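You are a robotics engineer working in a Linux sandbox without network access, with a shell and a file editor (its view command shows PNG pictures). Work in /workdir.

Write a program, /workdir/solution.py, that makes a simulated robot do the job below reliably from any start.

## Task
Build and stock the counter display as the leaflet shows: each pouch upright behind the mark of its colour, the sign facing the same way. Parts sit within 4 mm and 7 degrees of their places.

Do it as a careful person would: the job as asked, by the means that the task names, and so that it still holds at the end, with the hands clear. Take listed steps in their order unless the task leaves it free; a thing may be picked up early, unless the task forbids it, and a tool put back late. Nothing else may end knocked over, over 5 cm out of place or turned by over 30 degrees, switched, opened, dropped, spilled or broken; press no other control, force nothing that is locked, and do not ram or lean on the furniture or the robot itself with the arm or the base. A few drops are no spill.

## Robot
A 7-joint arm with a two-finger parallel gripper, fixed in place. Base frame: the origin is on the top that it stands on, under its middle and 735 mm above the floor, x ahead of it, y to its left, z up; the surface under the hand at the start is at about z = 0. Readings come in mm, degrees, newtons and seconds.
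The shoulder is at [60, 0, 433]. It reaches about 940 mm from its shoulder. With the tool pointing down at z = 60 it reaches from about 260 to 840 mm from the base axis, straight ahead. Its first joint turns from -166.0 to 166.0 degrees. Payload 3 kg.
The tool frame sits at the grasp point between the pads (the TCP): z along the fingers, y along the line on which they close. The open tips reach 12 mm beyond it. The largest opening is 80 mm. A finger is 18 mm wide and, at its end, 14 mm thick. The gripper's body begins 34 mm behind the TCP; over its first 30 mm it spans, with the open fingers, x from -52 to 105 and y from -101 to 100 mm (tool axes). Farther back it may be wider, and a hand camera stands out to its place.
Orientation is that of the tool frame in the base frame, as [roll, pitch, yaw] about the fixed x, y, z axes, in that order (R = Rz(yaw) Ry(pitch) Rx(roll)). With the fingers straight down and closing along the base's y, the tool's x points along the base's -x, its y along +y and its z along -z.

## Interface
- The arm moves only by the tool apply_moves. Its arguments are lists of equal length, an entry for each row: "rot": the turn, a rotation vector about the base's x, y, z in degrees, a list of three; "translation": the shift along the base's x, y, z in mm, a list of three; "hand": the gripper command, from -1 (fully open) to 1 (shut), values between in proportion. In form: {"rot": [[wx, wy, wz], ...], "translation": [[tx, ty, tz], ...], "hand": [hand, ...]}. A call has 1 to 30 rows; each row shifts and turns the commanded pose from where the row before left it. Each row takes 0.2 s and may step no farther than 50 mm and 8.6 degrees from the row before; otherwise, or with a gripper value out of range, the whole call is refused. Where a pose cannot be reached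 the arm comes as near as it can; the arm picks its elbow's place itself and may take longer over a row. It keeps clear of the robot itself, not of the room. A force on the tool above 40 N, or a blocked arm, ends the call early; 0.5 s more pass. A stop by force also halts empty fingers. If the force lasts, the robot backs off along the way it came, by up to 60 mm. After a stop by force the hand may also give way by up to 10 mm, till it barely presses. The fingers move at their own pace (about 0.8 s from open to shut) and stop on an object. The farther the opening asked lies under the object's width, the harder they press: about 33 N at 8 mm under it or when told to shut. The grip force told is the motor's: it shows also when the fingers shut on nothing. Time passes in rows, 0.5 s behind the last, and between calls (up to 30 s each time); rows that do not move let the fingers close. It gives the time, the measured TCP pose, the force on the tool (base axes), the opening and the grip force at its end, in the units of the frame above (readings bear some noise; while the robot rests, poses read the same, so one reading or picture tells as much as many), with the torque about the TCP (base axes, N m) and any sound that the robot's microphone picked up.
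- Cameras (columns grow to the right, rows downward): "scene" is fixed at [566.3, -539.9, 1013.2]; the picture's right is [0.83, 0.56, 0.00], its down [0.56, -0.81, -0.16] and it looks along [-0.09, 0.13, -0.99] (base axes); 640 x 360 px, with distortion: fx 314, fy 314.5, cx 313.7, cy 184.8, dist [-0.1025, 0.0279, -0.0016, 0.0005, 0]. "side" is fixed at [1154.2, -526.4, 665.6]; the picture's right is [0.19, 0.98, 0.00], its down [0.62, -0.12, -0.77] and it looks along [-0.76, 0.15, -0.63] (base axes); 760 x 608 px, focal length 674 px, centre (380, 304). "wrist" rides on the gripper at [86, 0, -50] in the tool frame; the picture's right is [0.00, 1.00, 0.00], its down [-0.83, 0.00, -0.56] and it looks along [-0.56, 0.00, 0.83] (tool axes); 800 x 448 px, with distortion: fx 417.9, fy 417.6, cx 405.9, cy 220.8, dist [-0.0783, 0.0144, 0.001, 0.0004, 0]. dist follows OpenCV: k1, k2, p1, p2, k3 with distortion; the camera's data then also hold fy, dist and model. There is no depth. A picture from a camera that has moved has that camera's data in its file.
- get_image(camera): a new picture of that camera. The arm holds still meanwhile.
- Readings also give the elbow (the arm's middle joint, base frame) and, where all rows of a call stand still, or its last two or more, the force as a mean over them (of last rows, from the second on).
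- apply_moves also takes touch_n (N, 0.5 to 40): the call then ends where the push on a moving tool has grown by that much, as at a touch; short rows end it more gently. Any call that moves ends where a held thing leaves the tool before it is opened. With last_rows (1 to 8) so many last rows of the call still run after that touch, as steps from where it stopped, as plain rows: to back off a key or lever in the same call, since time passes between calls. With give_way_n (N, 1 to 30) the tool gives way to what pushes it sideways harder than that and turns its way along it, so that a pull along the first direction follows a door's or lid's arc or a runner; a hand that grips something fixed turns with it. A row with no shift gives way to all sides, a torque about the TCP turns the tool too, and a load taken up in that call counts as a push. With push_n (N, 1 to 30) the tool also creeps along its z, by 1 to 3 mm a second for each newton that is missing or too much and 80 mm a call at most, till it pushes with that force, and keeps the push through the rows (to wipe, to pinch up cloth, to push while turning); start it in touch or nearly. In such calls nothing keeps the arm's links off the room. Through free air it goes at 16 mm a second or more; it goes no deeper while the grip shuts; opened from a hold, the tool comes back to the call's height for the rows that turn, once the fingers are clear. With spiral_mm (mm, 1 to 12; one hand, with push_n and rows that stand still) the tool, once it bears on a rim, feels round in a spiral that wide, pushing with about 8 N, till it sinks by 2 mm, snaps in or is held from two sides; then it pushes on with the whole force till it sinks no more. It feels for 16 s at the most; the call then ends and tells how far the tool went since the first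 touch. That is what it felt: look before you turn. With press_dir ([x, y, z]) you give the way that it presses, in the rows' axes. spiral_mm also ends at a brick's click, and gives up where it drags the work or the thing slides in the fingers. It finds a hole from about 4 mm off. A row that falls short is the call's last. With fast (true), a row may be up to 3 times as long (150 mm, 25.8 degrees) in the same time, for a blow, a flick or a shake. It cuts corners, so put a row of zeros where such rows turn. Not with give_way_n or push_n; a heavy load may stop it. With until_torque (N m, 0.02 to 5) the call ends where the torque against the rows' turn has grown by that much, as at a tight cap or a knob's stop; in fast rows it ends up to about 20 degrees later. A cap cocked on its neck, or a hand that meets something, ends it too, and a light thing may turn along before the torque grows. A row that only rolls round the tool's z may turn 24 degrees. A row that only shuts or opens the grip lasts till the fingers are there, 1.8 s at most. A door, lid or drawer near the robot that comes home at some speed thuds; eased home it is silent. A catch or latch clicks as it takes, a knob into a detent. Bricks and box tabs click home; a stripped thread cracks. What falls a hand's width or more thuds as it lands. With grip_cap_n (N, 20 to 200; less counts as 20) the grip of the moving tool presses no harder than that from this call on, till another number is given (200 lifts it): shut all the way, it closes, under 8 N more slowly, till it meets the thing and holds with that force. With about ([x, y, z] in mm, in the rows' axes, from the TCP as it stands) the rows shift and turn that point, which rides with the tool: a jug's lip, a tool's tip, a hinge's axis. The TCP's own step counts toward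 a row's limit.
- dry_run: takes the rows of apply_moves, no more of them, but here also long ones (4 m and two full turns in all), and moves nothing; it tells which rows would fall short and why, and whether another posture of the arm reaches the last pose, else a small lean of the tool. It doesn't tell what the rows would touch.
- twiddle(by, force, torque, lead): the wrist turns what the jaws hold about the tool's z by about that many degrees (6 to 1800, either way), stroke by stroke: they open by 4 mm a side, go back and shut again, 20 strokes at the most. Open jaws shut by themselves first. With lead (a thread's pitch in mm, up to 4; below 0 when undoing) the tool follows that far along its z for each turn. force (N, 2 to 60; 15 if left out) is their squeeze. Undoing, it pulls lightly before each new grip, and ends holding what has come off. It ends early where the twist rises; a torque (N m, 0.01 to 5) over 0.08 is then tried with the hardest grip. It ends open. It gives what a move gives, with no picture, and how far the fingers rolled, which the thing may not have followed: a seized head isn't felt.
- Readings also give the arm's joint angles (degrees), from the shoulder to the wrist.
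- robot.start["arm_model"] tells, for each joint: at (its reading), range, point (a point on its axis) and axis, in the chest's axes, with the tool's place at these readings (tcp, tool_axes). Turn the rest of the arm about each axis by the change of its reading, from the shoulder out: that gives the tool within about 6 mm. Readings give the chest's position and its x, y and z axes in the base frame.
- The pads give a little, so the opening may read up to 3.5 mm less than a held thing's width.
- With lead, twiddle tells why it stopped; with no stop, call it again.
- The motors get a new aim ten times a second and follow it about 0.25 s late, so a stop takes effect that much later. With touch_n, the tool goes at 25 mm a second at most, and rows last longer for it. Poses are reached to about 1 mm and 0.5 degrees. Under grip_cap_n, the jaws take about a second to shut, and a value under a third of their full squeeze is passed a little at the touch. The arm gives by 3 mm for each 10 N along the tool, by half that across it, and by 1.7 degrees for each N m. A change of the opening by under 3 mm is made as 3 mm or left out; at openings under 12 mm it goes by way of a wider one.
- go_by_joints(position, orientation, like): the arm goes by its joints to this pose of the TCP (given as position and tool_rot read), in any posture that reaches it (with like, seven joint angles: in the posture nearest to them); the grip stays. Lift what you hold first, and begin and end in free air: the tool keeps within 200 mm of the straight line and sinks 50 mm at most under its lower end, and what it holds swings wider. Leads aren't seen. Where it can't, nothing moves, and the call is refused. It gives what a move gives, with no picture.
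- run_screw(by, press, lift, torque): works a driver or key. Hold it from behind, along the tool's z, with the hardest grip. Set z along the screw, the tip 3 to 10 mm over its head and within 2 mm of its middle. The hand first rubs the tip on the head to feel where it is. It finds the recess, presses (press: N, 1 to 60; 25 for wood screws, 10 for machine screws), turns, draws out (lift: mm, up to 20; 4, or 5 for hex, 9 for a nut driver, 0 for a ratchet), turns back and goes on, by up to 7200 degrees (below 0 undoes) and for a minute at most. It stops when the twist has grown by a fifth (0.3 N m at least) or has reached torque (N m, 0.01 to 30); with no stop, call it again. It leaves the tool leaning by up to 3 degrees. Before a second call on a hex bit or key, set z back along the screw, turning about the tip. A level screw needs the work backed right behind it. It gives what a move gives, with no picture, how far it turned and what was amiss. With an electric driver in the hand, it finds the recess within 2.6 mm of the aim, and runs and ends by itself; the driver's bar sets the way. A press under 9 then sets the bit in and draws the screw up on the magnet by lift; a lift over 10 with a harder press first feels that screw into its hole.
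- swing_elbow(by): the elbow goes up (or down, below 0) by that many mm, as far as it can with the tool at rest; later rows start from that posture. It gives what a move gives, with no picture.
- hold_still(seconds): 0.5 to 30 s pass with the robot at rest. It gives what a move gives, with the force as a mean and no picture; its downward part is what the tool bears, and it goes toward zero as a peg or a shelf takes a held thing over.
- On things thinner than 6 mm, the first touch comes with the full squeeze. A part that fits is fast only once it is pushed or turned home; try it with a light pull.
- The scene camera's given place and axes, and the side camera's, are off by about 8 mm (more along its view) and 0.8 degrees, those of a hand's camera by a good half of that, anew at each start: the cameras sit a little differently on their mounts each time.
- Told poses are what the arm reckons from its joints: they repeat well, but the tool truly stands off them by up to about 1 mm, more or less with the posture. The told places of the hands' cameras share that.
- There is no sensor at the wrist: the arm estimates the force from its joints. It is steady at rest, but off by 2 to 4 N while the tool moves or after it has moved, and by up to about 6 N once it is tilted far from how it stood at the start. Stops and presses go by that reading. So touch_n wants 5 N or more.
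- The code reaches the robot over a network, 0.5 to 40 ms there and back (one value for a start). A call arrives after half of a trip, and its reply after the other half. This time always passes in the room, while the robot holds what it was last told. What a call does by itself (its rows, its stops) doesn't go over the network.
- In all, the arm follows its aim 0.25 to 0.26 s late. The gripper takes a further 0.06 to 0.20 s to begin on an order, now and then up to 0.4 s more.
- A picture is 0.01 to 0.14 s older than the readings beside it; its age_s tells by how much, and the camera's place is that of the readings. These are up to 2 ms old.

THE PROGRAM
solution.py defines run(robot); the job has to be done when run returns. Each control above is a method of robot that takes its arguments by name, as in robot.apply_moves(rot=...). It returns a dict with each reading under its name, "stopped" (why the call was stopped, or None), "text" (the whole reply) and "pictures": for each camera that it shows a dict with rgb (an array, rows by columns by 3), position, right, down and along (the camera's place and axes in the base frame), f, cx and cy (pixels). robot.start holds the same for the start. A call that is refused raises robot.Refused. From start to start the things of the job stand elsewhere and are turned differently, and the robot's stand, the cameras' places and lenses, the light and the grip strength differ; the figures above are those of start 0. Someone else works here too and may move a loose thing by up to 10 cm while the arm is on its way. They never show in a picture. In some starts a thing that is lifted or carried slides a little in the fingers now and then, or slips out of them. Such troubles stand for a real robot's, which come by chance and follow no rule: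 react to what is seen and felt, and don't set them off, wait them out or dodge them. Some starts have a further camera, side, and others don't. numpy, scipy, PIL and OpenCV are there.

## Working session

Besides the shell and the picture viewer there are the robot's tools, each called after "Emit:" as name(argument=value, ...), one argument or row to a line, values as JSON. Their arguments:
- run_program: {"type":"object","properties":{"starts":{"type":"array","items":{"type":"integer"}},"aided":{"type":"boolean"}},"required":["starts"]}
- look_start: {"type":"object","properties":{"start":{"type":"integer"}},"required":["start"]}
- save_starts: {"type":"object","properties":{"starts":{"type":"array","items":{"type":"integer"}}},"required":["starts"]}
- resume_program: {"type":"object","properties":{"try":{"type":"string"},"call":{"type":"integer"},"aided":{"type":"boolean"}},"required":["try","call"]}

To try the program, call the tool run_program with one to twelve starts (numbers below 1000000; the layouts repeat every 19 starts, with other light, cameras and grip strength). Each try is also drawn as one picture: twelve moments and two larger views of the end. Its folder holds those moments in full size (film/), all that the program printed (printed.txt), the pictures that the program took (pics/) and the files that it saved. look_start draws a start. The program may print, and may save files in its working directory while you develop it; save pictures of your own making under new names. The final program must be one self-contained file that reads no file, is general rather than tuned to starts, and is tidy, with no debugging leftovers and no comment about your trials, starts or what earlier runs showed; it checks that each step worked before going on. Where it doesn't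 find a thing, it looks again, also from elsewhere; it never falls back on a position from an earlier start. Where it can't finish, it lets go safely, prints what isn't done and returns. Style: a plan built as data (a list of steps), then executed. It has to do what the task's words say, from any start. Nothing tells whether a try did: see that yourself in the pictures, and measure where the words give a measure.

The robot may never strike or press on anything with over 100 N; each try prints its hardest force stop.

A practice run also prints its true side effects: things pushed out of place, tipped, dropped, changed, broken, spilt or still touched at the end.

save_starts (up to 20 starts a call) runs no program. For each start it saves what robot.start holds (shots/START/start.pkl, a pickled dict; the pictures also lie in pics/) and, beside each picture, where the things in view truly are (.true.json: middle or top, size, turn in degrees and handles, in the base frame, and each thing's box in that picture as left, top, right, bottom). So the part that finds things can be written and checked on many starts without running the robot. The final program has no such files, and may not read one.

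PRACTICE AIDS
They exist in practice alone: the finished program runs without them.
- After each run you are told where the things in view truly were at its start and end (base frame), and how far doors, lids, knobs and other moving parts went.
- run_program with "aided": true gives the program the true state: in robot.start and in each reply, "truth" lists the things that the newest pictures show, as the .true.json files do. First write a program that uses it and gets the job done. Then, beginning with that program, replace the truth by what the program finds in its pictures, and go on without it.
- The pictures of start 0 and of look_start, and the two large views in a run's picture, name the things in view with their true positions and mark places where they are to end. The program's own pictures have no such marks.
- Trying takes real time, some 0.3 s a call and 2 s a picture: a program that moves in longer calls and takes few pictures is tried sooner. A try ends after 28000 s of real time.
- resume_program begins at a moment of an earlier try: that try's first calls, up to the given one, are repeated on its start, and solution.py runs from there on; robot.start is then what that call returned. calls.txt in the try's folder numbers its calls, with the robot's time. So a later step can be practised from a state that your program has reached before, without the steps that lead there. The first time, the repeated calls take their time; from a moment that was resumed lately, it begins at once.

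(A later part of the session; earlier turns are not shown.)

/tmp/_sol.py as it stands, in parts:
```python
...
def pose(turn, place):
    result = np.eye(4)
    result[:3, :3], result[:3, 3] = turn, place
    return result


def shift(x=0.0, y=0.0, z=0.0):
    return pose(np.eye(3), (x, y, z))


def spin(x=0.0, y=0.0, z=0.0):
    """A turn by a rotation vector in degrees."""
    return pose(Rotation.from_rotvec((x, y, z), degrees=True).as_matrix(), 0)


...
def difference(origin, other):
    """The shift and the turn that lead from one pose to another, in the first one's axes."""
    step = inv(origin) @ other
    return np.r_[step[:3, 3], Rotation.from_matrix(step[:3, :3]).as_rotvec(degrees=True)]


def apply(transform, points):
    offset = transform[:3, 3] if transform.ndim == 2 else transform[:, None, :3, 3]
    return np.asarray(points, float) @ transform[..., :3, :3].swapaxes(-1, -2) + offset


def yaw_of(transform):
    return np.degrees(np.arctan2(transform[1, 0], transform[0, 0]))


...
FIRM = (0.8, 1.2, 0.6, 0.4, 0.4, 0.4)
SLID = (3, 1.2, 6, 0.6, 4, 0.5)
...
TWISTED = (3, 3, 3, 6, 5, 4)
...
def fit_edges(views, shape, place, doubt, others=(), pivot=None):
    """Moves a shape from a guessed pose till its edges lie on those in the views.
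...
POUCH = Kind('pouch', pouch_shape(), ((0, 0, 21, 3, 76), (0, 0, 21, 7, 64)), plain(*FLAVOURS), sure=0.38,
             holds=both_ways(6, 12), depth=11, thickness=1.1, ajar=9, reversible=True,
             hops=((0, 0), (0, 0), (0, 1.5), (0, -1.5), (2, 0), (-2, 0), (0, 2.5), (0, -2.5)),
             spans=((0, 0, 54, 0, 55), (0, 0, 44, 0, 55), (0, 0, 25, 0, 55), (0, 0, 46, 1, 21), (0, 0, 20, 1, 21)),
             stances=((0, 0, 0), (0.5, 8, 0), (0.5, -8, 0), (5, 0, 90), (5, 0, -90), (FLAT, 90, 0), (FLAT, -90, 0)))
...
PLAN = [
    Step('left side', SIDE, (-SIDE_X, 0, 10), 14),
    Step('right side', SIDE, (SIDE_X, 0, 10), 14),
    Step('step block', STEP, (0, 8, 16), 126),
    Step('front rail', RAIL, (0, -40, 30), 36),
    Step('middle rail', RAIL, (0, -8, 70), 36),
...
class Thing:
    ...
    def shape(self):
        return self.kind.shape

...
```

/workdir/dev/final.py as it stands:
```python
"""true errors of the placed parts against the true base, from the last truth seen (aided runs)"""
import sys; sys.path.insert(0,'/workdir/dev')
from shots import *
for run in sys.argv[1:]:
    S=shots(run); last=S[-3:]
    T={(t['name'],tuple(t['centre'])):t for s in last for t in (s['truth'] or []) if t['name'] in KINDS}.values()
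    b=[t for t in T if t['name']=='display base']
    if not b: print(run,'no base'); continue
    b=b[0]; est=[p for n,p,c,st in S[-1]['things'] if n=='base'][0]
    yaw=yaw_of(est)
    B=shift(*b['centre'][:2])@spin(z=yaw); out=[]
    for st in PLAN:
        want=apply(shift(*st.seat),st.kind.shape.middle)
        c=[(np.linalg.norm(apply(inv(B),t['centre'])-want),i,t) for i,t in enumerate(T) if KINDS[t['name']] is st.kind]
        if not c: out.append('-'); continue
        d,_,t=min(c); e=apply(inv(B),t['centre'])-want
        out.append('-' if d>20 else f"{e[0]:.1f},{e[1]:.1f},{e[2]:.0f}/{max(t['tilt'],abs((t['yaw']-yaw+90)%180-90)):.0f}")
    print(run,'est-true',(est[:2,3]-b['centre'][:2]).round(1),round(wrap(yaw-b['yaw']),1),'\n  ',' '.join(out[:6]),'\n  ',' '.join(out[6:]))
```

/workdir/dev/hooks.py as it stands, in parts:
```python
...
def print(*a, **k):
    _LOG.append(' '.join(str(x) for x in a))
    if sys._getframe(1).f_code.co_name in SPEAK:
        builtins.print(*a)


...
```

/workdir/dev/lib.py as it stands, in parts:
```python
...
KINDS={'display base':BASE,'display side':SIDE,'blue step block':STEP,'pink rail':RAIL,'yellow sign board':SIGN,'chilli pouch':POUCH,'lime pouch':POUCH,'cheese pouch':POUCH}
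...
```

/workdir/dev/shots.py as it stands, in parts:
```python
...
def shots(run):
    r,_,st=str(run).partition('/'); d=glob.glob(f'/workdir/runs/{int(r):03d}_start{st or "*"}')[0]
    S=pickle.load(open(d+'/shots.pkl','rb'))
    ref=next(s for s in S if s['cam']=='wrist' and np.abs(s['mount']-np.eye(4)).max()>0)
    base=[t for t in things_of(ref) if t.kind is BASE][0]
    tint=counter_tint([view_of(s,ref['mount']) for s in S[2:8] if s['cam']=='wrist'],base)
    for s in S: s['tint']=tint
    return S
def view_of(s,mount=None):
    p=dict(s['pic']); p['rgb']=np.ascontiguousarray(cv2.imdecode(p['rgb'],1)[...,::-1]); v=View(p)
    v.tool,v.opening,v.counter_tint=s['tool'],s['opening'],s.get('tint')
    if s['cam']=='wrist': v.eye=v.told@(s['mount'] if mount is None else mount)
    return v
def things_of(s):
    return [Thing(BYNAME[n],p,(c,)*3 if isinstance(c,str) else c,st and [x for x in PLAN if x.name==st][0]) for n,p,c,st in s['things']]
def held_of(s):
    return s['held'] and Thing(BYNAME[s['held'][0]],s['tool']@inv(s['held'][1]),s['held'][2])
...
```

```bash
cd /workdir; cat > dev/pouches.py <<'E'
"""per pouch: believed at release, judged, and true, in the base frame"""
import sys; sys.path.insert(0,'/workdir/dev')
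from shots import *
for run in sys.argv[1:]:
    S=shots(run); print(run)
    for i,s in enumerate(S[:-3]):
        if s['held'] and s['held'][0]=='pouch' and not S[i+1]['held'] and S[i+1]['stack'][1]=='inspect':
            n=S[i+1]; base=[p for k,p,c,st in n['things'] if k=='base'][0]
            k,p,c,st=n['things'][-1]; step=[x for x in PLAN if x.name==st][0]
            want=apply(shift(*step.seat),POUCH.shape.middle)
            bel=apply(inv(base)@p,POUCH.shape.middle)-want
            nx=next(x for x in S[i+3:] if x['stack'][1]!='inspect') if any(x['stack'][1]!='inspect' for x in S[i+3:]) else S[-1]
            b2=[p for k,p,c,st_ in nx['things'] if k=='base'][0]; p2=[p for k,p,c,st_ in nx['things'] if st_==st]
            jud=apply(inv(b2)@p2[0],POUCH.shape.middle)-want if p2 else np.full(3,np.nan)
            tr=n['truth']; b=[t for t in tr if t['name']=='display base'][0]
            # mean of the base and its tight parts, against rounding
            B=shift(*b['centre'][:2])@spin(z=yaw_of(base))
            def err(tr): return min((apply(inv(B),t['centre'])-want for t in tr if KINDS.get(t['name']) is POUCH),key=np.linalg.norm)
            j=i
            while S[j-1]['held']: j-=1
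            g0,g1=S[j]['held'][1],s['held'][1]
            tx=(inv(base)@s['tool'])[:3,:3]
            print(f"  {st:20s} v{i} believed {bel.round(1)} judged {jud.round(1)} true {err(tr).round(1)} true held {err(s['truth']).round(1)} grip {difference(g0,g1).round(1)} toolx {tx[:,0].round(1)} z {tx[:,2].round(1)}")
E
python3 dev/pouches.py 020/7 020/8 020/17 020/18; ls runs | grep 016; python3 dev/final.py $(ls runs | grep ^016 | sed 's/_start/\//')
```

```text
020/7
020/8
020/17
020/18
016_start0
016_start1
016_start11
016_start15
016_start16
016_start17
016_start18
016_start2
016_start3
016_start4
016_start5
016_start6
016/0 est-true [ 1.2 -0.3] -0.3 
   -0.7,-0.9,0/0 -0.3,0.7,0/0 -1.2,-0.1,0/0 -0.2,-0.4,0/0 0.2,-0.1,0/0 -1.5,0.0,-0/0 
   -0.2,-0.2,0/0 -0.6,-0.8,0/0 -0.7,0.2,0/0 0.8,-1.9,0/0 0.2,-1.5,0/0 0.2,-1.4,0/0 -0.7,-0.7,0/0
016/1 est-true [ 2.1 -0.4] -0.9 
   0.3,-2.3,0/1 0.1,0.3,0/1 -1.8,-0.2,0/1 0.2,-1.0,0/1 0.1,-1.2,0/1 -0.3,-0.5,-0/1 
   -1.6,-1.5,0/0 1.0,-1.1,0/1 1.7,-0.5,0/1 1.9,-1.9,0/1 -0.6,-1.7,0/0 0.1,-1.1,0/0 -0.7,-1.2,0/0
016/11 est-true [0.5 0.7] -0.5 
   0.3,-0.0,0/0 -0.3,0.0,0/0 -0.6,-0.7,0/0 -0.2,-0.8,0/0 0.4,-0.2,0/0 -1.1,0.7,-0/0 
   0.6,-0.3,0/0 0.3,-1.4,0/1 -1.4,-0.7,0/0 2.1,-0.6,0/1 -0.4,-2.3,0/1 -1.7,0.3,0/1 -1.0,0.0,0/0
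016/15 est-true [-0.1  1.7] -0.6 
   -0.4,-0.5,0/1 -0.6,0.2,0/1 1.0,0.5,0/1 -0.3,-1.2,0/1 -0.1,-0.2,0/1 -0.5,-0.5,-0/1 
   -3.1,0.2,0/0 0.2,1.1,0/1 0.2,1.9,0/0 -0.2,-0.4,0/0 -1.0,0.5,0/0 -0.8,0.3,0/0 0.8,-0.7,0/1
016/16 est-true [ 0.5 -1.5] 0.3 
   -0.1,-0.8,0/0 -0.4,-0.1,0/1 -1.8,-0.4,0/0 0.2,-0.2,0/0 -0.4,0.4,0/1 -1.4,0.1,-0/1 
   -1.8,1.5,0/0 -2.2,0.9,0/0 -2.8,1.8,0/0 -1.7,0.6,0/0 -1.6,0.8,0/0 -1.8,0.4,0/1 -1.0,0.7,0/1
016/17 est-true [-1.1 -0.6] 0.1 
   -0.2,-0.5,0/0 -0.8,0.6,0/0 0.7,-0.0,0/0 -1.6,-0.0,0/0 -0.7,0.0,0/0 0.1,0.1,-0/0 
   0.9,1.7,0/0 0.7,0.9,0/0 0.0,1.5,0/0 -0.2,-0.8,0/0 1.7,-0.7,0/1 - -
016/18 est-true [1.  0.2] -1.1 
   0.6,-1.9,0/1 0.4,2.2,0/1 -0.4,0.2,0/1 1.9,-0.2,0/1 1.4,0.1,0/1 -1.0,-0.3,-0/1 
   2.1,-1.4,0/0 0.7,-2.2,0/0 0.2,-0.5,0/0 - 3.4,-2.2,0/0 - -
016/2 est-true [-0.9 -0.9] -0.1 
   -0.4,0.3,0/0 -0.6,-0.5,0/0 0.4,-0.7,0/0 0.1,-0.0,0/0 -0.1,-0.2,0/0 -1.6,0.3,-0/0 
   -0.1,0.9,0/0 -1.4,0.2,0/0 0.2,1.4,0/0 -0.4,-0.4,0/0 -0.7,-1.0,0/0 -1.0,-0.1,0/0 -0.1,0.0,0/0
016/3 est-true [ 0.4 -0.8] 0.1 
   0.7,0.5,0/0 -0.2,0.4,0/0 0.9,-0.4,0/0 0.3,0.6,0/0 -0.9,0.4,0/0 -0.7,0.7,-0/0 
   1.1,1.5,0/1 -1.2,1.3,0/0 -0.7,0.6,0/0 -0.2,0.1,0/0 -0.6,1.1,0/0 -2.3,0.6,0/1 1.1,-0.2,0/0
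016/4 est-true [-1.3 -0.1] -0.3 
   0.3,-0.3,0/0 -0.3,0.3,0/0 1.1,-0.1,0/0 -0.4,-0.3,0/0 -1.1,0.1,0/0 -0.7,0.3,-0/0 
   -0.6,1.9,0/0 -0.1,1.7,0/0 0.8,1.8,0/0 0.9,1.0,0/0 3.3,-0.4,0/0 -0.7,1.3,0/0 0.4,0.3,0/0
016/5 est-true [0.6 0.4] 0.1 
   1.2,-0.8,0/0 0.3,-0.6,0/0 -0.1,0.5,0/0 0.6,-1.0,0/0 0.9,-1.2,0/0 1.1,-1.4,-0/0 
   -0.9,0.9,0/0 3.1,1.4,0/0 0.9,0.4,0/0 -0.3,-0.5,0/0 0.1,-0.7,0/0 -0.0,0.5,0/0 1.5,-1.1,0/0
016/6 est-true [-0.4 -1.1] -0.5 
   -0.0,-0.6,0/0 -0.3,1.6,0/0 -1.4,-0.1,0/0 -0.0,0.2,0/0 -0.8,0.4,0/0 -1.5,0.7,-0/0 
   -1.1,1.8,0/0 -2.4,0.6,0/1 -2.3,1.2,0/1 -0.7,-0.0,0/0 -2.1,-1.2,0/0 -1.3,0.6,0/1 -2.2,0.2,0/0
```

```bash
cd /workdir; python3 dev/shots.py 020/8 1 1 0 | sed -n 76,100p; sed -i "s/S\[i+1\]\['stack'\]\[1\]=='inspect'/'inspect' in S[i+1]['stack']/; s/x\['stack'\]\[1\]!='inspect'/'inspect' not in x['stack']/g" dev/pouches.py; python3 dev/pouches.py 020/7 020/8 020/17 020/18
```

```text
75 367 wrist ['seat', 'sight', '<lambda>'] pouch
76 370 wrist ['seat', 'sight', '<lambda>'] pouch
77 379 wrist ['seat', 'sight', '<lambda>'] pouch
78 386 wrist ['inspect', 'look_at', '<lambda>'] None
79 391 wrist ['inspect', 'look_at', '<lambda>'] None
80 396 wrist ['take', 'look_at', '<lambda>'] None
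81 401 wrist ['take', 'look_at', '<lambda>'] None
82 406 wrist ['fetch', 'take', '<lambda>'] None
83 412 wrist ['fetch', 'take', '<lambda>'] pouch
84 416 wrist ['seat', 'sight', '<lambda>'] pouch
85 419 wrist ['seat', 'sight', '<lambda>'] pouch
86 428 wrist ['seat', 'sight', '<lambda>'] pouch
87 435 wrist ['inspect', 'look_at', '<lambda>'] None
88 440 wrist ['inspect', 'look_at', '<lambda>'] None
89 445 wrist ['inspect', 'look_at', '<lambda>'] None
90 450 wrist ['inspect', 'look_at', '<lambda>'] None
91 455 wrist ['inspect', 'look_at', '<lambda>'] None
92 459 wrist ['scan', 'look_at', '<lambda>'] None
93 462 wrist ['scan', 'look_at', '<lambda>'] None
94 467 wrist ['scan', 'look_at', '<lambda>'] None
95 471 wrist ['scan', 'look_at', '<lambda>'] None
96 474 wrist ['scan', 'look_at', '<lambda>'] None
97 477 wrist ['scan', 'look_at', '<lambda>'] None
98 480 wrist ['scan', 'look_at', '<lambda>'] None
99 483 wrist ['scan', 'look_at', '<lambda>'] None
020/7
  back middle pouch    v77 believed [-0.1  1.   0. ] judged [1.7 0.2 1.5] true [ 1.3 -0.3  0. ] true held [ 1.3 -0.3  0. ] grip [-0.1 -1.8 -5.9  0.2 -4.1 -0.4] toolx [ 0.9  0.  -0.4] z [-0.4  0.  -0.9]
  back left pouch      v86 believed [-2.6  0.1 -0.2] judged [-1.5 -0.7  0.7] true [-1.9 -2.1  0. ] true held [-2.2 -1.1  0. ] grip [ 0.1 -1.9  0.4 -0.  -0.1 -0.4] toolx [ 1.   0.  -0.3] z [-0.3 -0.  -1. ]
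  back right pouch     v95 believed [ 2.8  0.2 -0.2] judged [ 2.9 -0.2  1.1] true [2.6 0.7 0. ] true held [2.6 0.7 0. ] grip [ 0.  -1.7  0.1  0.  -0.  -0.1] toolx [ 1. -0. -0.] z [-0. -0. -1.]
  front middle pouch   v119 believed [0.1 0.8 5.9] judged [1.6 0.3 0.7] true [2.3 0.6 0. ] true held [2.3 0.6 6. ] grip [ 0.8  0.5  0.5 -0.2  0.  -0.2] toolx [-1. -0.  0.] z [-0.  0. -1.]
  front left pouch     v128 believed [-2.4 -0.9  7.8] judged [-5.4 -0.9 -0.2] true [-4.9 -1.7  0. ] true held [-2.6 -1.9  7. ] grip [ 1.   0.2  0.8 -0.1  2.5  0.1] toolx [-1. -0.  0.] z [-0. -0. -1.]
  front left pouch     v164 believed [2.5 0.5 5. ] judged [-1.3  0.3 -0.4] true [ 0.1 -0.7  0. ] true held [ 2.3 -0.9  4. ] grip [ 1.   0.3  1.4 -0.   2.9  0. ] toolx [-1.   0.   0.2] z [-0.2  0.  -1. ]
  front right pouch    v173 believed [ 1.5 -1.1  3.5] judged [ 4.1 -0.6  0.6] true [5.3 0.1 0. ] true held [5.3 0.1 3. ] grip [ 1.   0.4  1.  -0.  -0.  -0.1] toolx [-1. -0.  0.] z [-0.  0. -1.]
  front right pouch    v216 believed [ 1.7 -0.5  4. ] judged [ 2.3 -1.8  0.8] true [ 3.4 -0.6  0. ] true held [ 2.5 -0.9  5. ] grip [ 0.1  0.6 -2.2  0.1  0.2 -0.3] toolx [-1.   0.   0.1] z [-0.1 -0.  -1. ]
020/8
  back middle pouch    v77 believed [-0.7 -0.5 -0.2] judged [0.5 0.5 2.5] true [ 0.9 -0.3  0. ] true held [ 0.9 -0.3  0. ] grip [ 0.2  0.8  0.2 -0.2  0.  -0.1] toolx [-1.  0. -0.] z [ 0.  0. -1.]
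  back left pouch      v86 believed [5.3 1.9 4.8] judged [ 3.4 -0.4 -0.1] true [ 4.  -0.7  0. ] true held [ 3.  -0.7  0. ] grip [-0.1  0.5  0.  -0.   0.  -0. ] toolx [-1.  -0.  -0.1] z [ 0.1  0.  -1. ]
  back right pouch     v110 believed [ 2.2 -0.3  0.1] judged [ 1.7 -0.2  0.5] true [1.8 0.2 0. ] true held [2.8 0.2 0. ] grip [-0.2  0.7  0.1 -0.   0.  -0.2] toolx [-1. -0.  0.] z [-0. -0. -1.]
  front middle pouch   v119 believed [-0.1 -0.1  5.9] judged [ 0.5 -0.9  0.2] true [1.1 0.3 0. ] true held [ 0.1 -0.7  6. ] grip [-0.6  0.6  0.2 -0.2  0.  -0.1] toolx [-1.  -0.  -0.1] z [ 0.1  0.  -1. ]
  front left pouch     v128 believed [1.  0.6 4.1] judged [ 1.1  0.6 -0.2] true [1.2 1.  0. ] true held [1.2 0.  5. ] grip [-0.2  0.9 -0.1 -0.1  0.  -0.1] toolx [-1.  -0.   0.1] z [-0.1  0.  -1. ]
  front right pouch    v137 believed [2.2 0.  5.8] judged [ 2.4 -0.8  0.4] true [3.1 0.8 0. ] true held [3.1 0.8 6. ] grip [-0.4  0.6  0.1 -0.1  0.  -0.1] toolx [-1. -0. -0.] z [ 0. -0. -1.]
020/17
  back middle pouch    v105 believed [ 0.1  0.2 -0.6] judged [0.3 0.8 1.8] true [-0.4 -1.2  0. ] true held [ 0.7 -0.3  0. ] grip [ 0.1 -1.5  0.3 -0.1  0.  -0.5] toolx [-1.  -0.  -0.3] z [ 0.3 -0.  -1. ]
  back left pouch      v114 believed [3.3 0.6 1.3] judged [ 2.9  0.3 -0.2] true [ 2.6 -0.1  0. ] true held [ 2.5 -1.1  0. ] grip [ 0.4 -1.1  0.3  0.   0.  -0.1] toolx [-1.   0.   0.3] z [-0.3 -0.  -1. ]
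  back right pouch     v138 believed [-3.3 -0.3 -0.1] judged [-1.6 -0.8  0.9] true [-2.2 -0.4  0. ] true held [-2.2 -0.4  0. ] grip [ 1.   0.8  0.7 -0.1  0.1  0.1] toolx [1.  0.  0.3] z [ 0.3 -0.  -1. ]
  front middle pouch   v147 believed [-1.2 -0.8  3.3] judged [-0.6 -1.4 -0.7] true [-0.4 -1.8  0. ] true held [-0.4 -1.8  3. ] grip [ 0.1 -0.9 -0.2  0.1  0.   0.1] toolx [-1.  0.  0.] z [-0. -0. -1.]
  front left pouch     v156 believed [ 2.  -0.9  6. ] judged [ 2.5 -0.5 -0.3] true [ 2.5 -1.6  0. ] true held [ 2.5 -1.6  6. ] grip [ 0.3 -1.4  0.3  0.1  0.  -0.2] toolx [-1. -0.  0.] z [-0. -0. -1.]
  front right pouch    v165 believed [ 0.8 -0.2  6. ] judged [ 1.7 -0.9  0.1] true [ 1.9 -0.4  0. ] true held [ 1.9 -0.4  6. ] grip [-0.1 -1.5  0.2  0.   0.   0.1] toolx [-1.  0.  0.] z [-0.  0. -1.]
020/18
  back middle pouch    v100 believed [-0.  -0.  -0.7] judged [-1.5  1.3  2. ] true [-1.8  1.6  0. ] true held [-1.8  1.6  0. ] grip [-0.   0.   0.  -0.1 -0.1 -0.2] toolx [-0.9 -0.  -0.4] z [ 0.4  0.  -0.9]
  back left pouch      v109 believed [-1.9  0.2 -1.5] judged [ 3.6 -1.3  0.8] true [ 3.1 -1.4  0. ] true held [ 3.1 -1.4  0. ] grip [ 0.1 -1.7  0.4  0.1  0.  -0.1] toolx [ 1.   0.  -0.1] z [-0.1  0.  -1. ]
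  back right pouch     v133 believed [ 2.1 -0.6  2. ] judged [-2.2 -0.9  1.1] true [-1.4  0.9  0. ] true held [-1.4  0.9  0. ] grip [-3.6 -1.5  1.7  0.1 -0.2 -0.4] toolx [ 1.  0. -0.] z [-0. -0. -1.]
  front middle pouch   v142 believed [-0.2  0.   4.7] judged [0.2 1.2 2. ] true [-0.5  0.3  0. ] true held [-0.2 -0.7  5. ] grip [-0.2 -0.1 -0.2  0.1 -0.  -0.1] toolx [-1.  0.  0.] z [-0.  0. -1.]
  front left pouch     v151 believed [2.  2.1 3.1] judged [2.5 1.9 0.4] true [3.3 1.1 0. ] true held [3.3 1.1 4. ] grip [-0.4 -2.1 -0.   0.3 -0.  -0.1] toolx [ 1.   0.  -0.1] z [-0.1  0.  -1. ]
  front right pouch    v175 believed [ 3.5 -0.9  2.9] judged [ 1.5 -0.6  0.3] true [2.9 0.5 0. ] true held [2.9 0.5 3. ] grip [-0.7 -0.  -0.4  0.  -0.  -0.1] toolx [-1.  0.  0.] z [-0.  0. -1.]
```

```bash
cd /workdir; grep -n -A26 "take back left pouch" runs/020_start8/log.txt | head -28 | cut -c1-220;  grep -n -A26 "take back left pouch" runs/020_start18/log.txt | head -28 | cut -c1-220; grep -n -A22 "take back right pouch" runs/020_start18/log.txt | head -28 | cut -c1-220; grep -n -A22 "take back left pouch" runs/020_start17/log.txt | head -28 | cut -c1-220
```

```text
194:[391] t=650.6 take back left pouch
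195-    fit fit ['pouch'] v[80, 81] d=[ 0.43 -0.45 -0.16  0.04 -0.03  0.41] s=0.85 n=69 ends=0.66
196-    fit fit ['pouch'] v[82] d=[ 0.26 -0.37 -0.43 -0.08  0.16 -0.19] s=0.46 n=72 ends=0.62
197-    held lime pouch v83 off [ 0.02 -0.4   0.34] tilt 0 o=1.1
198-    fit measure_grip ['pouch'] v[83] d=[ 0.14 -0.47 -0.04  0.01 -0.    0.02] s=0.65 n=40 ends=0.60
199-[412] t=681.7 seat back left pouch
200-    held lime pouch v84 off [-0.38 -0.53  0.31] tilt 0 o=1.1
201-    fit measure_grip ['pouch'] v[84] d=[-0.52 -1.71 -0.4   0.16  0.01  0.01] s=0.20 n=40 ends=0.40
202-    fit measure_grip ['pouch'] v[84] d=[ 1.24 -3.21 -6.71  0.4   1.09 -0.21] s=0.23 n=39 ends=0.29
203-    fit measure_grip ['pouch'] v[84] d=[-0.5   1.52 -3.66 -0.22  7.31  0.13] s=0.22 n=32 ends=0.43
204-    fit fit ['base'] v[84] d=[-0.16 -0.28 -0.44  0.03 -0.01  0.05] s=0.97 n=83 ends=0.95
205-    held lime pouch v85 off [-0.12 -0.47 -0.69] tilt 0 o=1.1
206-    fit measure_grip ['pouch'] v[85] d=[-0.57  0.02 -0.33  0.08  0.01 -0.07] s=0.17 n=40 ends=0.29
207-    fit measure_grip ['pouch'] v[85] d=[ 1.09 -2.6  -5.08  0.34  1.17 -0.09] s=0.26 n=38 ends=0.30
208-    fit measure_grip ['pouch'] v[85] d=[-0.46  1.45 -1.13 -0.1   5.48  0.08] s=0.17 n=40 ends=0.00
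209-    fit fit ['base'] v[85] d=[ 0.16  0.12 -0.32  0.04 -0.02 -0.  ] s=0.98 n=88 ends=0.93
210-  [426] apply_moves t=705.8 p=[378.5, -286.5, 158.4] F=[0.6, 0.8, 1.6] o=1.1 j=[-44, 16, 5, 152, 31, 7, -69] stop=stopped in row 19: the force on the tool changed by as much  []
211-    held lime pouch v86 off [-0.29 -0.79 -0.29] tilt 0 o=1.1
212-    fit measure_grip ['pouch'] v[86] d=[-0.62  0.03 -0.35  0.09  0.01 -0.08] s=0.21 n=39 ends=0.29
213-    fit measure_grip ['pouch'] v[86] d=[-0.59  1.49 -4.14 -0.08  0.2   0.07] s=0.26 n=34 ends=0.29
214-    fit measure_grip ['pouch'] v[86] d=[-0.74  1.53 -4.42 -0.07 -4.01  0.03] s=0.44 n=36 ends=0.43
215-    fit fit ['base'] v[86] d=[ 0.35  0.03  0.14  0.01 -0.01  0.  ] s=0.93 n=85 ends=0.50
216-[428] t=706.9 release
217-[430] t=709.2 inspect
218-EVENT     moved v87 call 435 lime pouch [380.0, -286.0, 110.0] yaw 0.0 tilt 0 from [705.0, -337.0, 52.0] yaw -2.0
219-    fit fit ['base'] v[87, 88] d=[-0.15 -0.33 -0.51  0.15 -0.06  0.08] s=1.00 n=339 ends=0.99
220-    fit judge ['pouch'] v[87, 88] d=[-2.65 -0.23  0.51  0.76 -0.38 -0.87] s=0.81 n=50 ends=0.42
290:[613] t=885.5 take back left pouch
291-    fit fit ['pouch'] v[103, 104] d=[ 0.    1.3  -0.02 -0.09  0.02 -0.09] s=0.76 n=72 ends=0.56
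292-    fit fit ['pouch'] v[105] d=[-0.39  1.09 -0.56  0.1  -0.2   0.36] s=0.54 n=72 ends=0.75
293-    held lime pouch v106 off [-1.31 -0.08 -0.46] tilt 0 o=1.1
294-    fit measure_grip ['pouch'] v[106] d=[0.36 0.59 0.08 0.11 0.   0.05] s=0.57 n=44 ends=0.43
295-[634] t=916.6 seat back left pouch
296-    held lime pouch v107 off [-0.39 -0.39 -0.44] tilt 0 o=1.1
297-    fit measure_grip ['pouch'] v[107] d=[ 0.82  1.75  0.22 -0.14  0.01  0.19] s=0.45 n=44 ends=0.86
298-    fit fit ['base'] v[107] d=[ 0.02 -2.16 -0.37  0.02 -0.16  0.27] s=0.95 n=37 ends=0.67
299-    held lime pouch v108 off [-0.92 -2.05 -0.03] tilt 0 o=1.1
300-    fit measure_grip ['pouch'] v[108] d=[-0.08  1.72 -0.4  -0.12 -0.01  0.08] s=0.45 n=40 ends=0.00
301-    fit fit ['base'] v[108] d=[ 0.1  -0.3  -0.46  0.03 -0.12 -0.2 ] s=0.98 n=59 ends=0.75
302-    held lime pouch v109 off [-1.41 -1.87 -0.57] tilt 0 o=1.1
303-    fit measure_grip ['pouch'] v[109] d=[-0.58  0.76 -0.33 -0.04  0.01  0.13] s=0.21 n=34 ends=0.14
304-    fit measure_grip ['pouch'] v[109] d=[-3.33  0.79  2.17 -0.57 -0.42 -0.13] s=0.45 n=33 ends=0.57
305-    fit measure_grip ['pouch'] v[109] d=[ 0.12  0.89  6.91  0.25 -1.44  0.13] s=0.52 n=27 ends=0.00
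306-    fit fit ['base'] v[109] d=[ 0.    0.25 -0.06  0.04 -0.01 -0.04] s=1.00 n=49 ends=0.00
307-[647] t=939.3 release
308-[649] t=942.1 inspect
309-EVENT     moved v110 call 654 lime pouch [354.0, -389.0, 110.0] yaw -106.0 tilt 0 from [711.0, -431.0, 52.0] yaw 6.0
310-    fit fit ['base'] v[110, 111] d=[-0.52  1.43 -0.4  -0.14  0.02 -0.06] s=0.88 n=385 ends=0.88
311-    fit judge ['pouch'] v[110, 111] d=[-2.66  1.22  0.5   0.42 -0.54 -0.2 ] s=0.76 n=53 ends=0.41
312-    fit fit ['base'] v[110, 111, 112, 113, 114] d=[ 0.22  0.04 -0.33 -0.06 -0.1   0.02] s=0.81 n=860 ends=0.97
313-    fit judge ['pouch'] v[110, 111, 112, 113, 114] d=[-3.64  1.27  0.83  0.69  0.81 -1.47] s=0.70 n=148 ends=0.30
314-Setback: the back left pouch does not sit as it should
315-[674] t=981.1 survey
316-    fit spot_display ['base'] v[115] d=[ 1.1   0.38 -0.71 -0.02 -0.28 -1.97] s=0.97 n=166 ends=0.98
347:[714] t=1066.9 take back right pouch
348-    fit fit ['pouch'] v[127, 128] d=[ 1.17 -0.24  0.42  0.04 -0.02  0.21] s=0.69 n=69 ends=0.56
349-    fit fit ['pouch'] v[129] d=[-0.28  0.37 -0.32 -0.06 -0.14 -0.04] s=0.65 n=72 ends=0.74
350-    held chilli pouch v130 off [-0.21  0.75 -0.1 ] tilt 0 o=1.1
351-    fit measure_grip ['pouch'] v[130] d=[ 0.56  0.67  0.2  -0.12 -0.01  0.03] s=0.56 n=36 ends=0.54
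352-[735] t=1099.5 seat back right pouch
353-    held chilli pouch v131 off [-0.13 -0.3   0.2 ] tilt 0 o=1.1
354-    fit measure_grip ['pouch'] v[131] d=[ 0.67  2.04  0.22 -0.17  0.02  0.08] s=0.42 n=36 ends=0.46
355-    fit measure_grip ['pouch'] v[131] d=[ 3.2   1.73 -1.96 -0.19  0.25  0.24] s=0.58 n=38 ends=0.54
356-    fit measure_grip ['pouch'] v[131] d=[ 3.12  1.72 -1.92 -0.18 -0.76  0.38] s=0.63 n=38 ends=0.62
357-    fit fit ['base'] v[131] d=[-0.31 -0.15 -0.61  0.02  0.06 -0.1 ] s=0.97 n=100 ends=0.94
358-    held chilli pouch v132 off [ 2.07 -2.45 -1.84] tilt 0 o=1.1
359-    fit measure_grip ['pouch'] v[132] d=[ 0.43 -0.22  0.23  0.09 -0.01  0.12] s=0.45 n=40 ends=0.46
360-    fit fit ['base'] v[132] d=[-0.11  0.26 -0.54 -0.03 -0.    0.02] s=1.00 n=105 ends=0.92
361-  [745] apply_moves t=1121.0 p=[383.4, -280.1, 157.2] F=[0.5, -0.9, 0.6] o=1.1 j=[-40, 16, -1, 150, 0, 14, 64] stop=stopped in row 19: the force on the tool changed by as much  []
362-EVENT     held chilli pouch v133 off [ 2.87 -2.23 -1.91] tilt 0 o=1.1
363-    fit measure_grip ['pouch'] v[133] d=[ 0.59 -0.07  0.35 -0.03 -0.02  0.16] s=0.55 n=38 ends=0.62
364-    fit fit ['base'] v[133] d=[ 0.27 -0.07 -0.14 -0.    0.01 -0.01] s=0.98 n=169 ends=0.97
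365-[747] t=1122.0 release
366-[749] t=1124.9 inspect
367-EVENT     moved v134 call 754 chilli pouch [383.0, -279.0, 110.0] yaw -106.0 tilt 0 from [631.0, -439.0, 52.0] yaw 6.0
368-    fit fit ['base'] v[134, 135] d=[ 0.25  0.99 -0.02 -0.07  0.11 -0.01] s=0.92 n=287 ends=0.81
369-    fit judge ['pouch'] v[134, 135] d=[ 2.21  0.94  1.14  0.34  0.25 -0.6 ] s=0.86 n=53 ends=0.53
257:[512] t=856.8 take back left pouch
258-    fit fit ['pouch'] v[108, 109] d=[-0.28  0.89 -0.04  0.07  0.05  0.05] s=0.89 n=82 ends=0.91
259-    fit fit ['pouch'] v[110] d=[-0.03  0.25  0.01  0.08 -0.05  0.19] s=0.61 n=59 ends=0.74
260-    held lime pouch v111 off [ 2.12 -0.24  0.63] tilt 0 o=1.1
261-    fit measure_grip ['pouch'] v[111] d=[-0.5   0.73 -0.41 -0.08 -0.06 -0.05] s=0.68 n=28 ends=0.62
262-[533] t=891.5 seat back left pouch
263-    held lime pouch v112 off [ 1.32 -1.03 -0.14] tilt 0 o=1.1
264-    fit measure_grip ['pouch'] v[112] d=[-0.41  1.41 -0.24 -0.06 -0.03  0.12] s=0.50 n=28 ends=0.54
265-    fit fit ['base'] v[112] d=[-0.02 -0.65 -0.37 -0.04 -0.05  0.01] s=0.99 n=141 ends=0.98
266-    held lime pouch v113 off [ 0.89 -2.6   0.29] tilt 0 o=1.1
267-    fit measure_grip ['pouch'] v[113] d=[-0.41  1.11 -0.26 -0.02 -0.02  0.14] s=0.46 n=28 ends=0.46
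268-    fit fit ['base'] v[113] d=[ 0.04  0.09 -0.3  -0.06 -0.08  0.01] s=0.97 n=123 ends=0.98
269-  [547] apply_moves t=914.6 p=[358.2, -451.8, 163.9] F=[-0.2, 1.4, 0.7] o=1.1 j=[-50, 25, -9, 135, -24, 7, -128] stop=stopped in row 18: the force on the tool changed by as much  []
270-EVENT     held lime pouch v114 off [ 0.95 -2.05 -5.14] tilt 0 o=1.1
271-    fit measure_grip ['pouch'] v[114] d=[ 1.34  1.36  0.75 -0.16  0.09  0.07] s=0.25 n=32 ends=0.46
272-    fit measure_grip ['pouch'] v[114] d=[-0.75  1.31  3.94 -0.38 -2.77  0.02] s=0.53 n=32 ends=0.92
273-    fit measure_grip ['pouch'] v[114] d=[-0.57  1.32  3.85 -0.35 -3.1   0.01] s=0.53 n=32 ends=0.92
274-    fit fit ['base'] v[114] d=[ 0.1   0.45 -0.23  0.04 -0.05  0.01] s=0.99 n=178 ends=0.98
275-[549] t=915.6 release
276-[551] t=918.4 inspect
277-    fit fit ['base'] v[115, 116] d=[-0.36 -0.21 -0.77 -0.1  -0.1  -0.03] s=0.91 n=414 ends=0.98
278-    fit judge ['pouch'] v[115, 116] d=[ 2.68  0.2   0.8  -0.31  0.21 -0.52] s=0.86 n=51 ends=0.73
279-    fit fit ['base'] v[115, 116, 117, 118, 119] d=[-0.09  0.04 -0.71 -0.13 -0.16 -0.02] s=0.93 n=848 ends=0.99
```

```bash
cd /workdir; python3 dev/shots.py 020/18 2 1 1 106 107 108 109; grep -n "def set_in" -A8 src_016/60_job.py; grep -n "pouch" src_016/25_kinds.py
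```

```text
316:    def set_in(self, step, seat, height, hop):
317-        self.hover(shift(*hop, height) @ seat, (0, 0, 0), 0.5)
318-        end = shift(*np.clip(hop, -1, 1), 0.3 if step.kind is POUCH else -1.5) @ seat
319-        self.feel(*([shift(*hop, height - 10) @ seat] if height > 14 else []), end)
320-
321-    def seat(self, step):
322-        part = self.held
323-        grasp = self.planner.best_seating([Grasp(self.grip)], step, self.base.pose, cloud_of(self.things), least=0.3)
324-        if grasp is None:
52:POUCH = Kind('pouch', pouch_shape(), ((0, 0, 21, 3, 76), (0, 0, 21, 7, 64)), plain(*FLAVOURS),
63:    mark: int = None    # the colour mark that a pouch stands behind
74:    *[Step(f'back {place} pouch', POUCH, (MARK_X[mark], 9, 64), 78, mark)
76:    *[Step(f'front {place} pouch', POUCH, (MARK_X[mark], -25, 24), 82, mark, drop=14)
```

View /tmp/v.png

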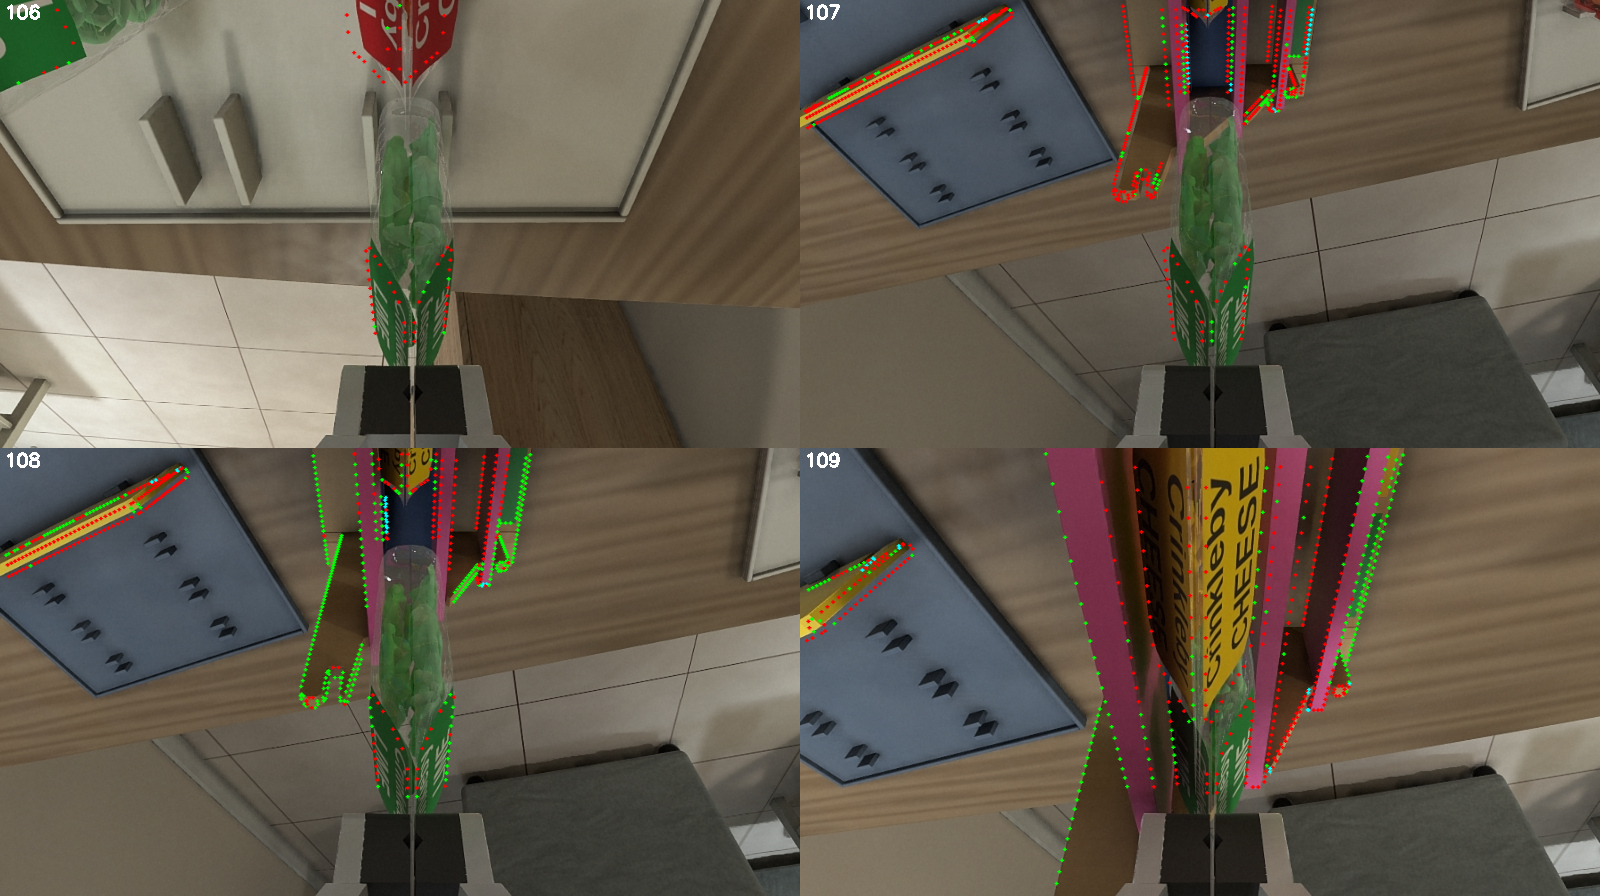

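```bash
cd /workdir; sed -n 536,550p runs/020_start17/calls.txt | cut -c1-250; python3 - <<'E'
import sys; sys.path.insert(0,'/workdir/dev')
from shots import *
for run,idx in (('020/17',[112,113,114,136,137,138]),('020/8',[84,85,86,108,109,110]),('020/18',[107,108,109]),('020/7',[84,85,86,93,94,95,171,172,173])):
    S=shots(run)
    for i in idx:
        s=S[i]; base=[p for k,p,c,st in s['things'] if k=='base'][0]
        T=inv(base)@s['tool']; P=T@inv(s['held'][1])
        print(run,i,'tool',T[:3,3].round(1),'part',difference(np.eye(4),P@spin(z=180*round(yaw_of(P)/180))).round(1),'grip',s['held'][1][:3,3].round(1),'base',base[:3,3].round(1),round(yaw_of(base),2))
E
```

```text
536 898.0 s hold_still
537 898.0 s get_image
538 899.1 s apply_moves
539 900.2 s hold_still
540 900.2 s get_image
541 901.1 s apply_moves
542 901.8 s apply_moves
543 902.5 s apply_moves
544 903.2 s apply_moves
545 903.9 s apply_moves
546 910.4 s apply_moves
547 914.6 s apply_moves
548 915.6 s hold_still
549 915.6 s get_image
550 917.3 s apply_moves
020/17 112 tool [-61.7   7.5 299.5] part [-61.3   8.  204.8  -0.1   0.1   0.1] grip [-0.6 -0.7 94.7] base [ 360.  -393.3   -0.6] 95.18
020/17 113 tool [-61.5   7.3 259.9] part [-61.2   8.4 165.1  -0.2   0.1  -0. ] grip [-0.5 -1.4 94.8] base [ 360.6 -393.3   -0.4] 95.19
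020/17 114 tool [-57.9   7.5 164.3] part [-57.    8.6  69.5   0.   -0.2  -0.1] grip [-0.5 -1.1 94.8] base [ 360.5 -393.2   -0.3] 95.2
020/17 136 tool [ 61.2   9.1 300. ] part [ 61.2   8.3 205.3  -0.   -0.2   0.3] grip [-0.4 -0.8 94.7] base [ 360.3 -393.6   -0.7] 95.2
020/17 137 tool [ 62.    7.1 259.5] part [ 61.3   8.  164.9   0.   -0.1   0.3] grip [-1.   0.9 94.5] base [ 360.2 -394.    -0.5] 95.35
020/17 138 tool [ 58.6   7.6 158.5] part [57.1  8.1 64.  -0.2  0.2  0.4] grip [-1.1  0.8 94.4] base [ 360.2 -394.2   -0.4] 95.3
020/8 84 tool [-60.7   8.3 299.3] part [-61.    8.  205.2   0.1   0.1   0.1] grip [-0.1 -0.5 94.1] base [ 435.7 -295.2   -0.3] -0.45
020/8 85 tool [-61.3   9.2 259.2] part [-61.8   8.6 165.1  -0.    0.2   0.1] grip [-0.1 -0.5 94.1] base [ 435.5 -295.5   -0.4] -0.4
020/8 86 tool [-57.1   8.6 158.7] part [-56.8   8.2  64.6   0.1  -0.3   0.1] grip [-0.1 -0.5 94.1] base [ 435.7 -295.3   -0.3] -0.41
020/8 108 tool [ 61.    9.  297.9] part [ 60.2   8.  205.   -0.1   0.3  -0.1] grip [-0.3 -0.8 92.9] base [ 435.8 -295.4   -0.1] -0.36
020/8 109 tool [ 61.4   9.2 258.5] part [ 61.    8.  165.3  -0.2   0.    0.2] grip [-0.4 -0.8 93.2] base [ 435.4 -294.8   -0.2] -0.33
020/8 110 tool [ 61.8   8.5 157.1] part [61.7  7.6 64.2 -0.1 -0.   0.2] grip [-0.2 -0.7 92.9] base [ 435.4 -294.4   -0.3] -0.42
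020/18 107 tool [-61.1   8.8 299.5] part [-60.5   8.4 205.2   0.2  -0.2  -0. ] grip [ 0.3 -0.6 94.3] base [ 376.5 -337.7   -0.5] 74.04
020/18 108 tool [-61.9  10.4 260. ] part [-61.3   8.4 165.6  -0.2   0.1   0.1] grip [ 0.8 -1.8 94.5] base [ 378.6 -338.2   -0.4] 74.31
020/18 109 tool [-56.7   9.8 158.9] part [-56.9   8.3  65.1   0.1   0.1  -0. ] grip [-0.  -1.7 93.7] base [ 378.9 -338.2   -0.5] 74.12
020/7 84 tool [-61.5   8.4 299.1] part [-61.5   8.4 204.4  -0.1   0.1  -0.3] grip [-0.2 -0.1 94.7] base [ 431.  -338.5   -0.6] -110.3
020/7 85 tool [-61.2  10.3 259.5] part [-61.3   8.7 165.2   0.1  -0.   -0.2] grip [ 0.1  1.7 94.3] base [ 429.5 -338.6   -0.1] -110.17
020/7 86 tool [-61.4  10.2 158.4] part [-62.    8.5  63.8   0.1   0.3   0.2] grip [ 0.   1.9 94.5] base [ 429.5 -338.2   -0. ] -110.32
020/7 93 tool [ 61.2   8.7 297.9] part [ 62.    8.1 204.8  -0.1  -0.1  -0. ] grip [-0.6  0.3 93.1] base [ 430.5 -338.1   -0.9] -110.28
020/7 94 tool [ 60.6  10.3 258. ] part [ 60.9   8.7 164.9   0.    0.2  -0. ] grip [-0.6  1.7 93.1] base [ 430.5 -338.9   -0.3] -110.35
020/7 95 tool [ 61.5  10.1 157.6] part [61.3  8.2 64.7 -0.2  0.1 -0.3] grip [ 0.   1.7 92.9] base [ 431.1 -338.5   -0.4] -110.33
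020/7 171 tool [ 61.4 -23.8 306. ] part [ 60.9 -23.6 209.5   0.    0.3   0.2] grip [ 0.2 -0.2 96.5] base [ 430.8 -338.6    0.9] -110.29
020/7 172 tool [ 59.6 -23.4 225.7] part [ 60.8 -23.8 130.3   0.1   0.   -0. ] grip [-1.2  0.7 95.4] base [ 431.6 -339.    -0.3] -110.19
020/7 173 tool [ 60.2 -24.1 123.9] part [ 61.1 -24.4  28.4   0.1   0.1  -0. ] grip [-1.   0.4 95.5] base [ 432.1 -339.4    0.1] -110.27
```

```bash
cd /workdir; python3 - <<'E'
import sys; sys.path.insert(0,'/workdir/dev')
from shots import *
S=shots('020/7')
for i in (222,223,239,240):
    s=S[i]; v=view_of(s); h=held_of(s); g=s['held'][1]
    for d in (FIRM,SLID,TWISTED):
        f=fit_edges([v],h.shape,h.pose,d,things_of(s),g); print(i,difference(h.pose@g,f.pose@g).round(2),round(f.support,2),round(f.count),'axes z',f.pose[2,:3].round(3))
    print([t for t in s['truth'] if 'sign' in t['name']])
E
python3 dev/shots.py 020/7 2 1 1 222 223 224 240
```

```text
222 [-0.02  0.22  0.02 -0.13  0.1   0.28] 1.0 42 axes z [-0.  1.  0.]
222 [-0.02  0.21  0.03 -0.17  0.09  0.25] 1.0 42 axes z [-0.  1.  0.]
222 [-0.03  0.16  0.05 -0.33  0.1   0.19] 1.0 40 axes z [-0.  1. -0.]
[{'name': 'yellow sign board', 'centre': [134.0, -385.0, 42.0], 'size': [220.0, 6.0, 68.0], 'yaw': 7.0, 'tilt': 90, 'foot_top_z': [39.0, 45.0]}]
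223 [ 0.95  1.2  -1.23 -0.11  0.18  0.05] 1.0 41 axes z [ 1.    0.01 -0.  ]
223 [ 0.13  1.19 -1.64 -0.11  0.12  0.06] 1.0 40 axes z [ 1.  0. -0.]
223 [ 0.58  0.96 -1.33 -1.03  0.15 -0.35] 1.0 42 axes z [ 1.  0. -0.]
[{'name': 'yellow sign board', 'centre': [-88.0, -439.0, 145.0], 'size': [220.0, 6.0, 68.0], 'yaw': 148.0, 'tilt': 90, 'foot_top_z': [35.0, 255.0]}]
239 [-0.12  1.35 -0.47 -0.12 -0.05 -0.04] 1.0 40 axes z [0.04 1.   0.06]
239 [-0.01  1.29 -0.48 -0.21 -0.05 -0.03] 1.0 40 axes z [0.04 1.   0.06]
239 [-0.05  0.53 -0.39 -1.44 -0.05  0.13] 0.93 44 axes z [0.04 1.   0.04]
[{'name': 'yellow sign board', 'centre': [-41.0, -324.0, 32.0], 'size': [220.0, 6.0, 68.0], 'yaw': 61.0, 'tilt': 87, 'foot_top_z': [22.0, 42.0]}]
240 [-0.4  -1.45 -1.64  0.03 -0.16  0.05] 1.0 41 axes z [-1.  0. -0.]
240 [-0.07 -1.34 -1.72  0.21 -0.18  0.03] 0.92 40 axes z [-1.  0. -0.]
240 [-0.25 -0.79 -1.81  1.12 -0.2  -0.09] 0.95 40 axes z [-1.  0. -0.]
[{'name': 'yellow sign board', 'centre': [-89.0, -198.0, 143.0], 'size': [220.0, 6.0, 68.0], 'yaw': -41.0, 'tilt': 91, 'foot_top_z': [33.0, 254.0]}]
```

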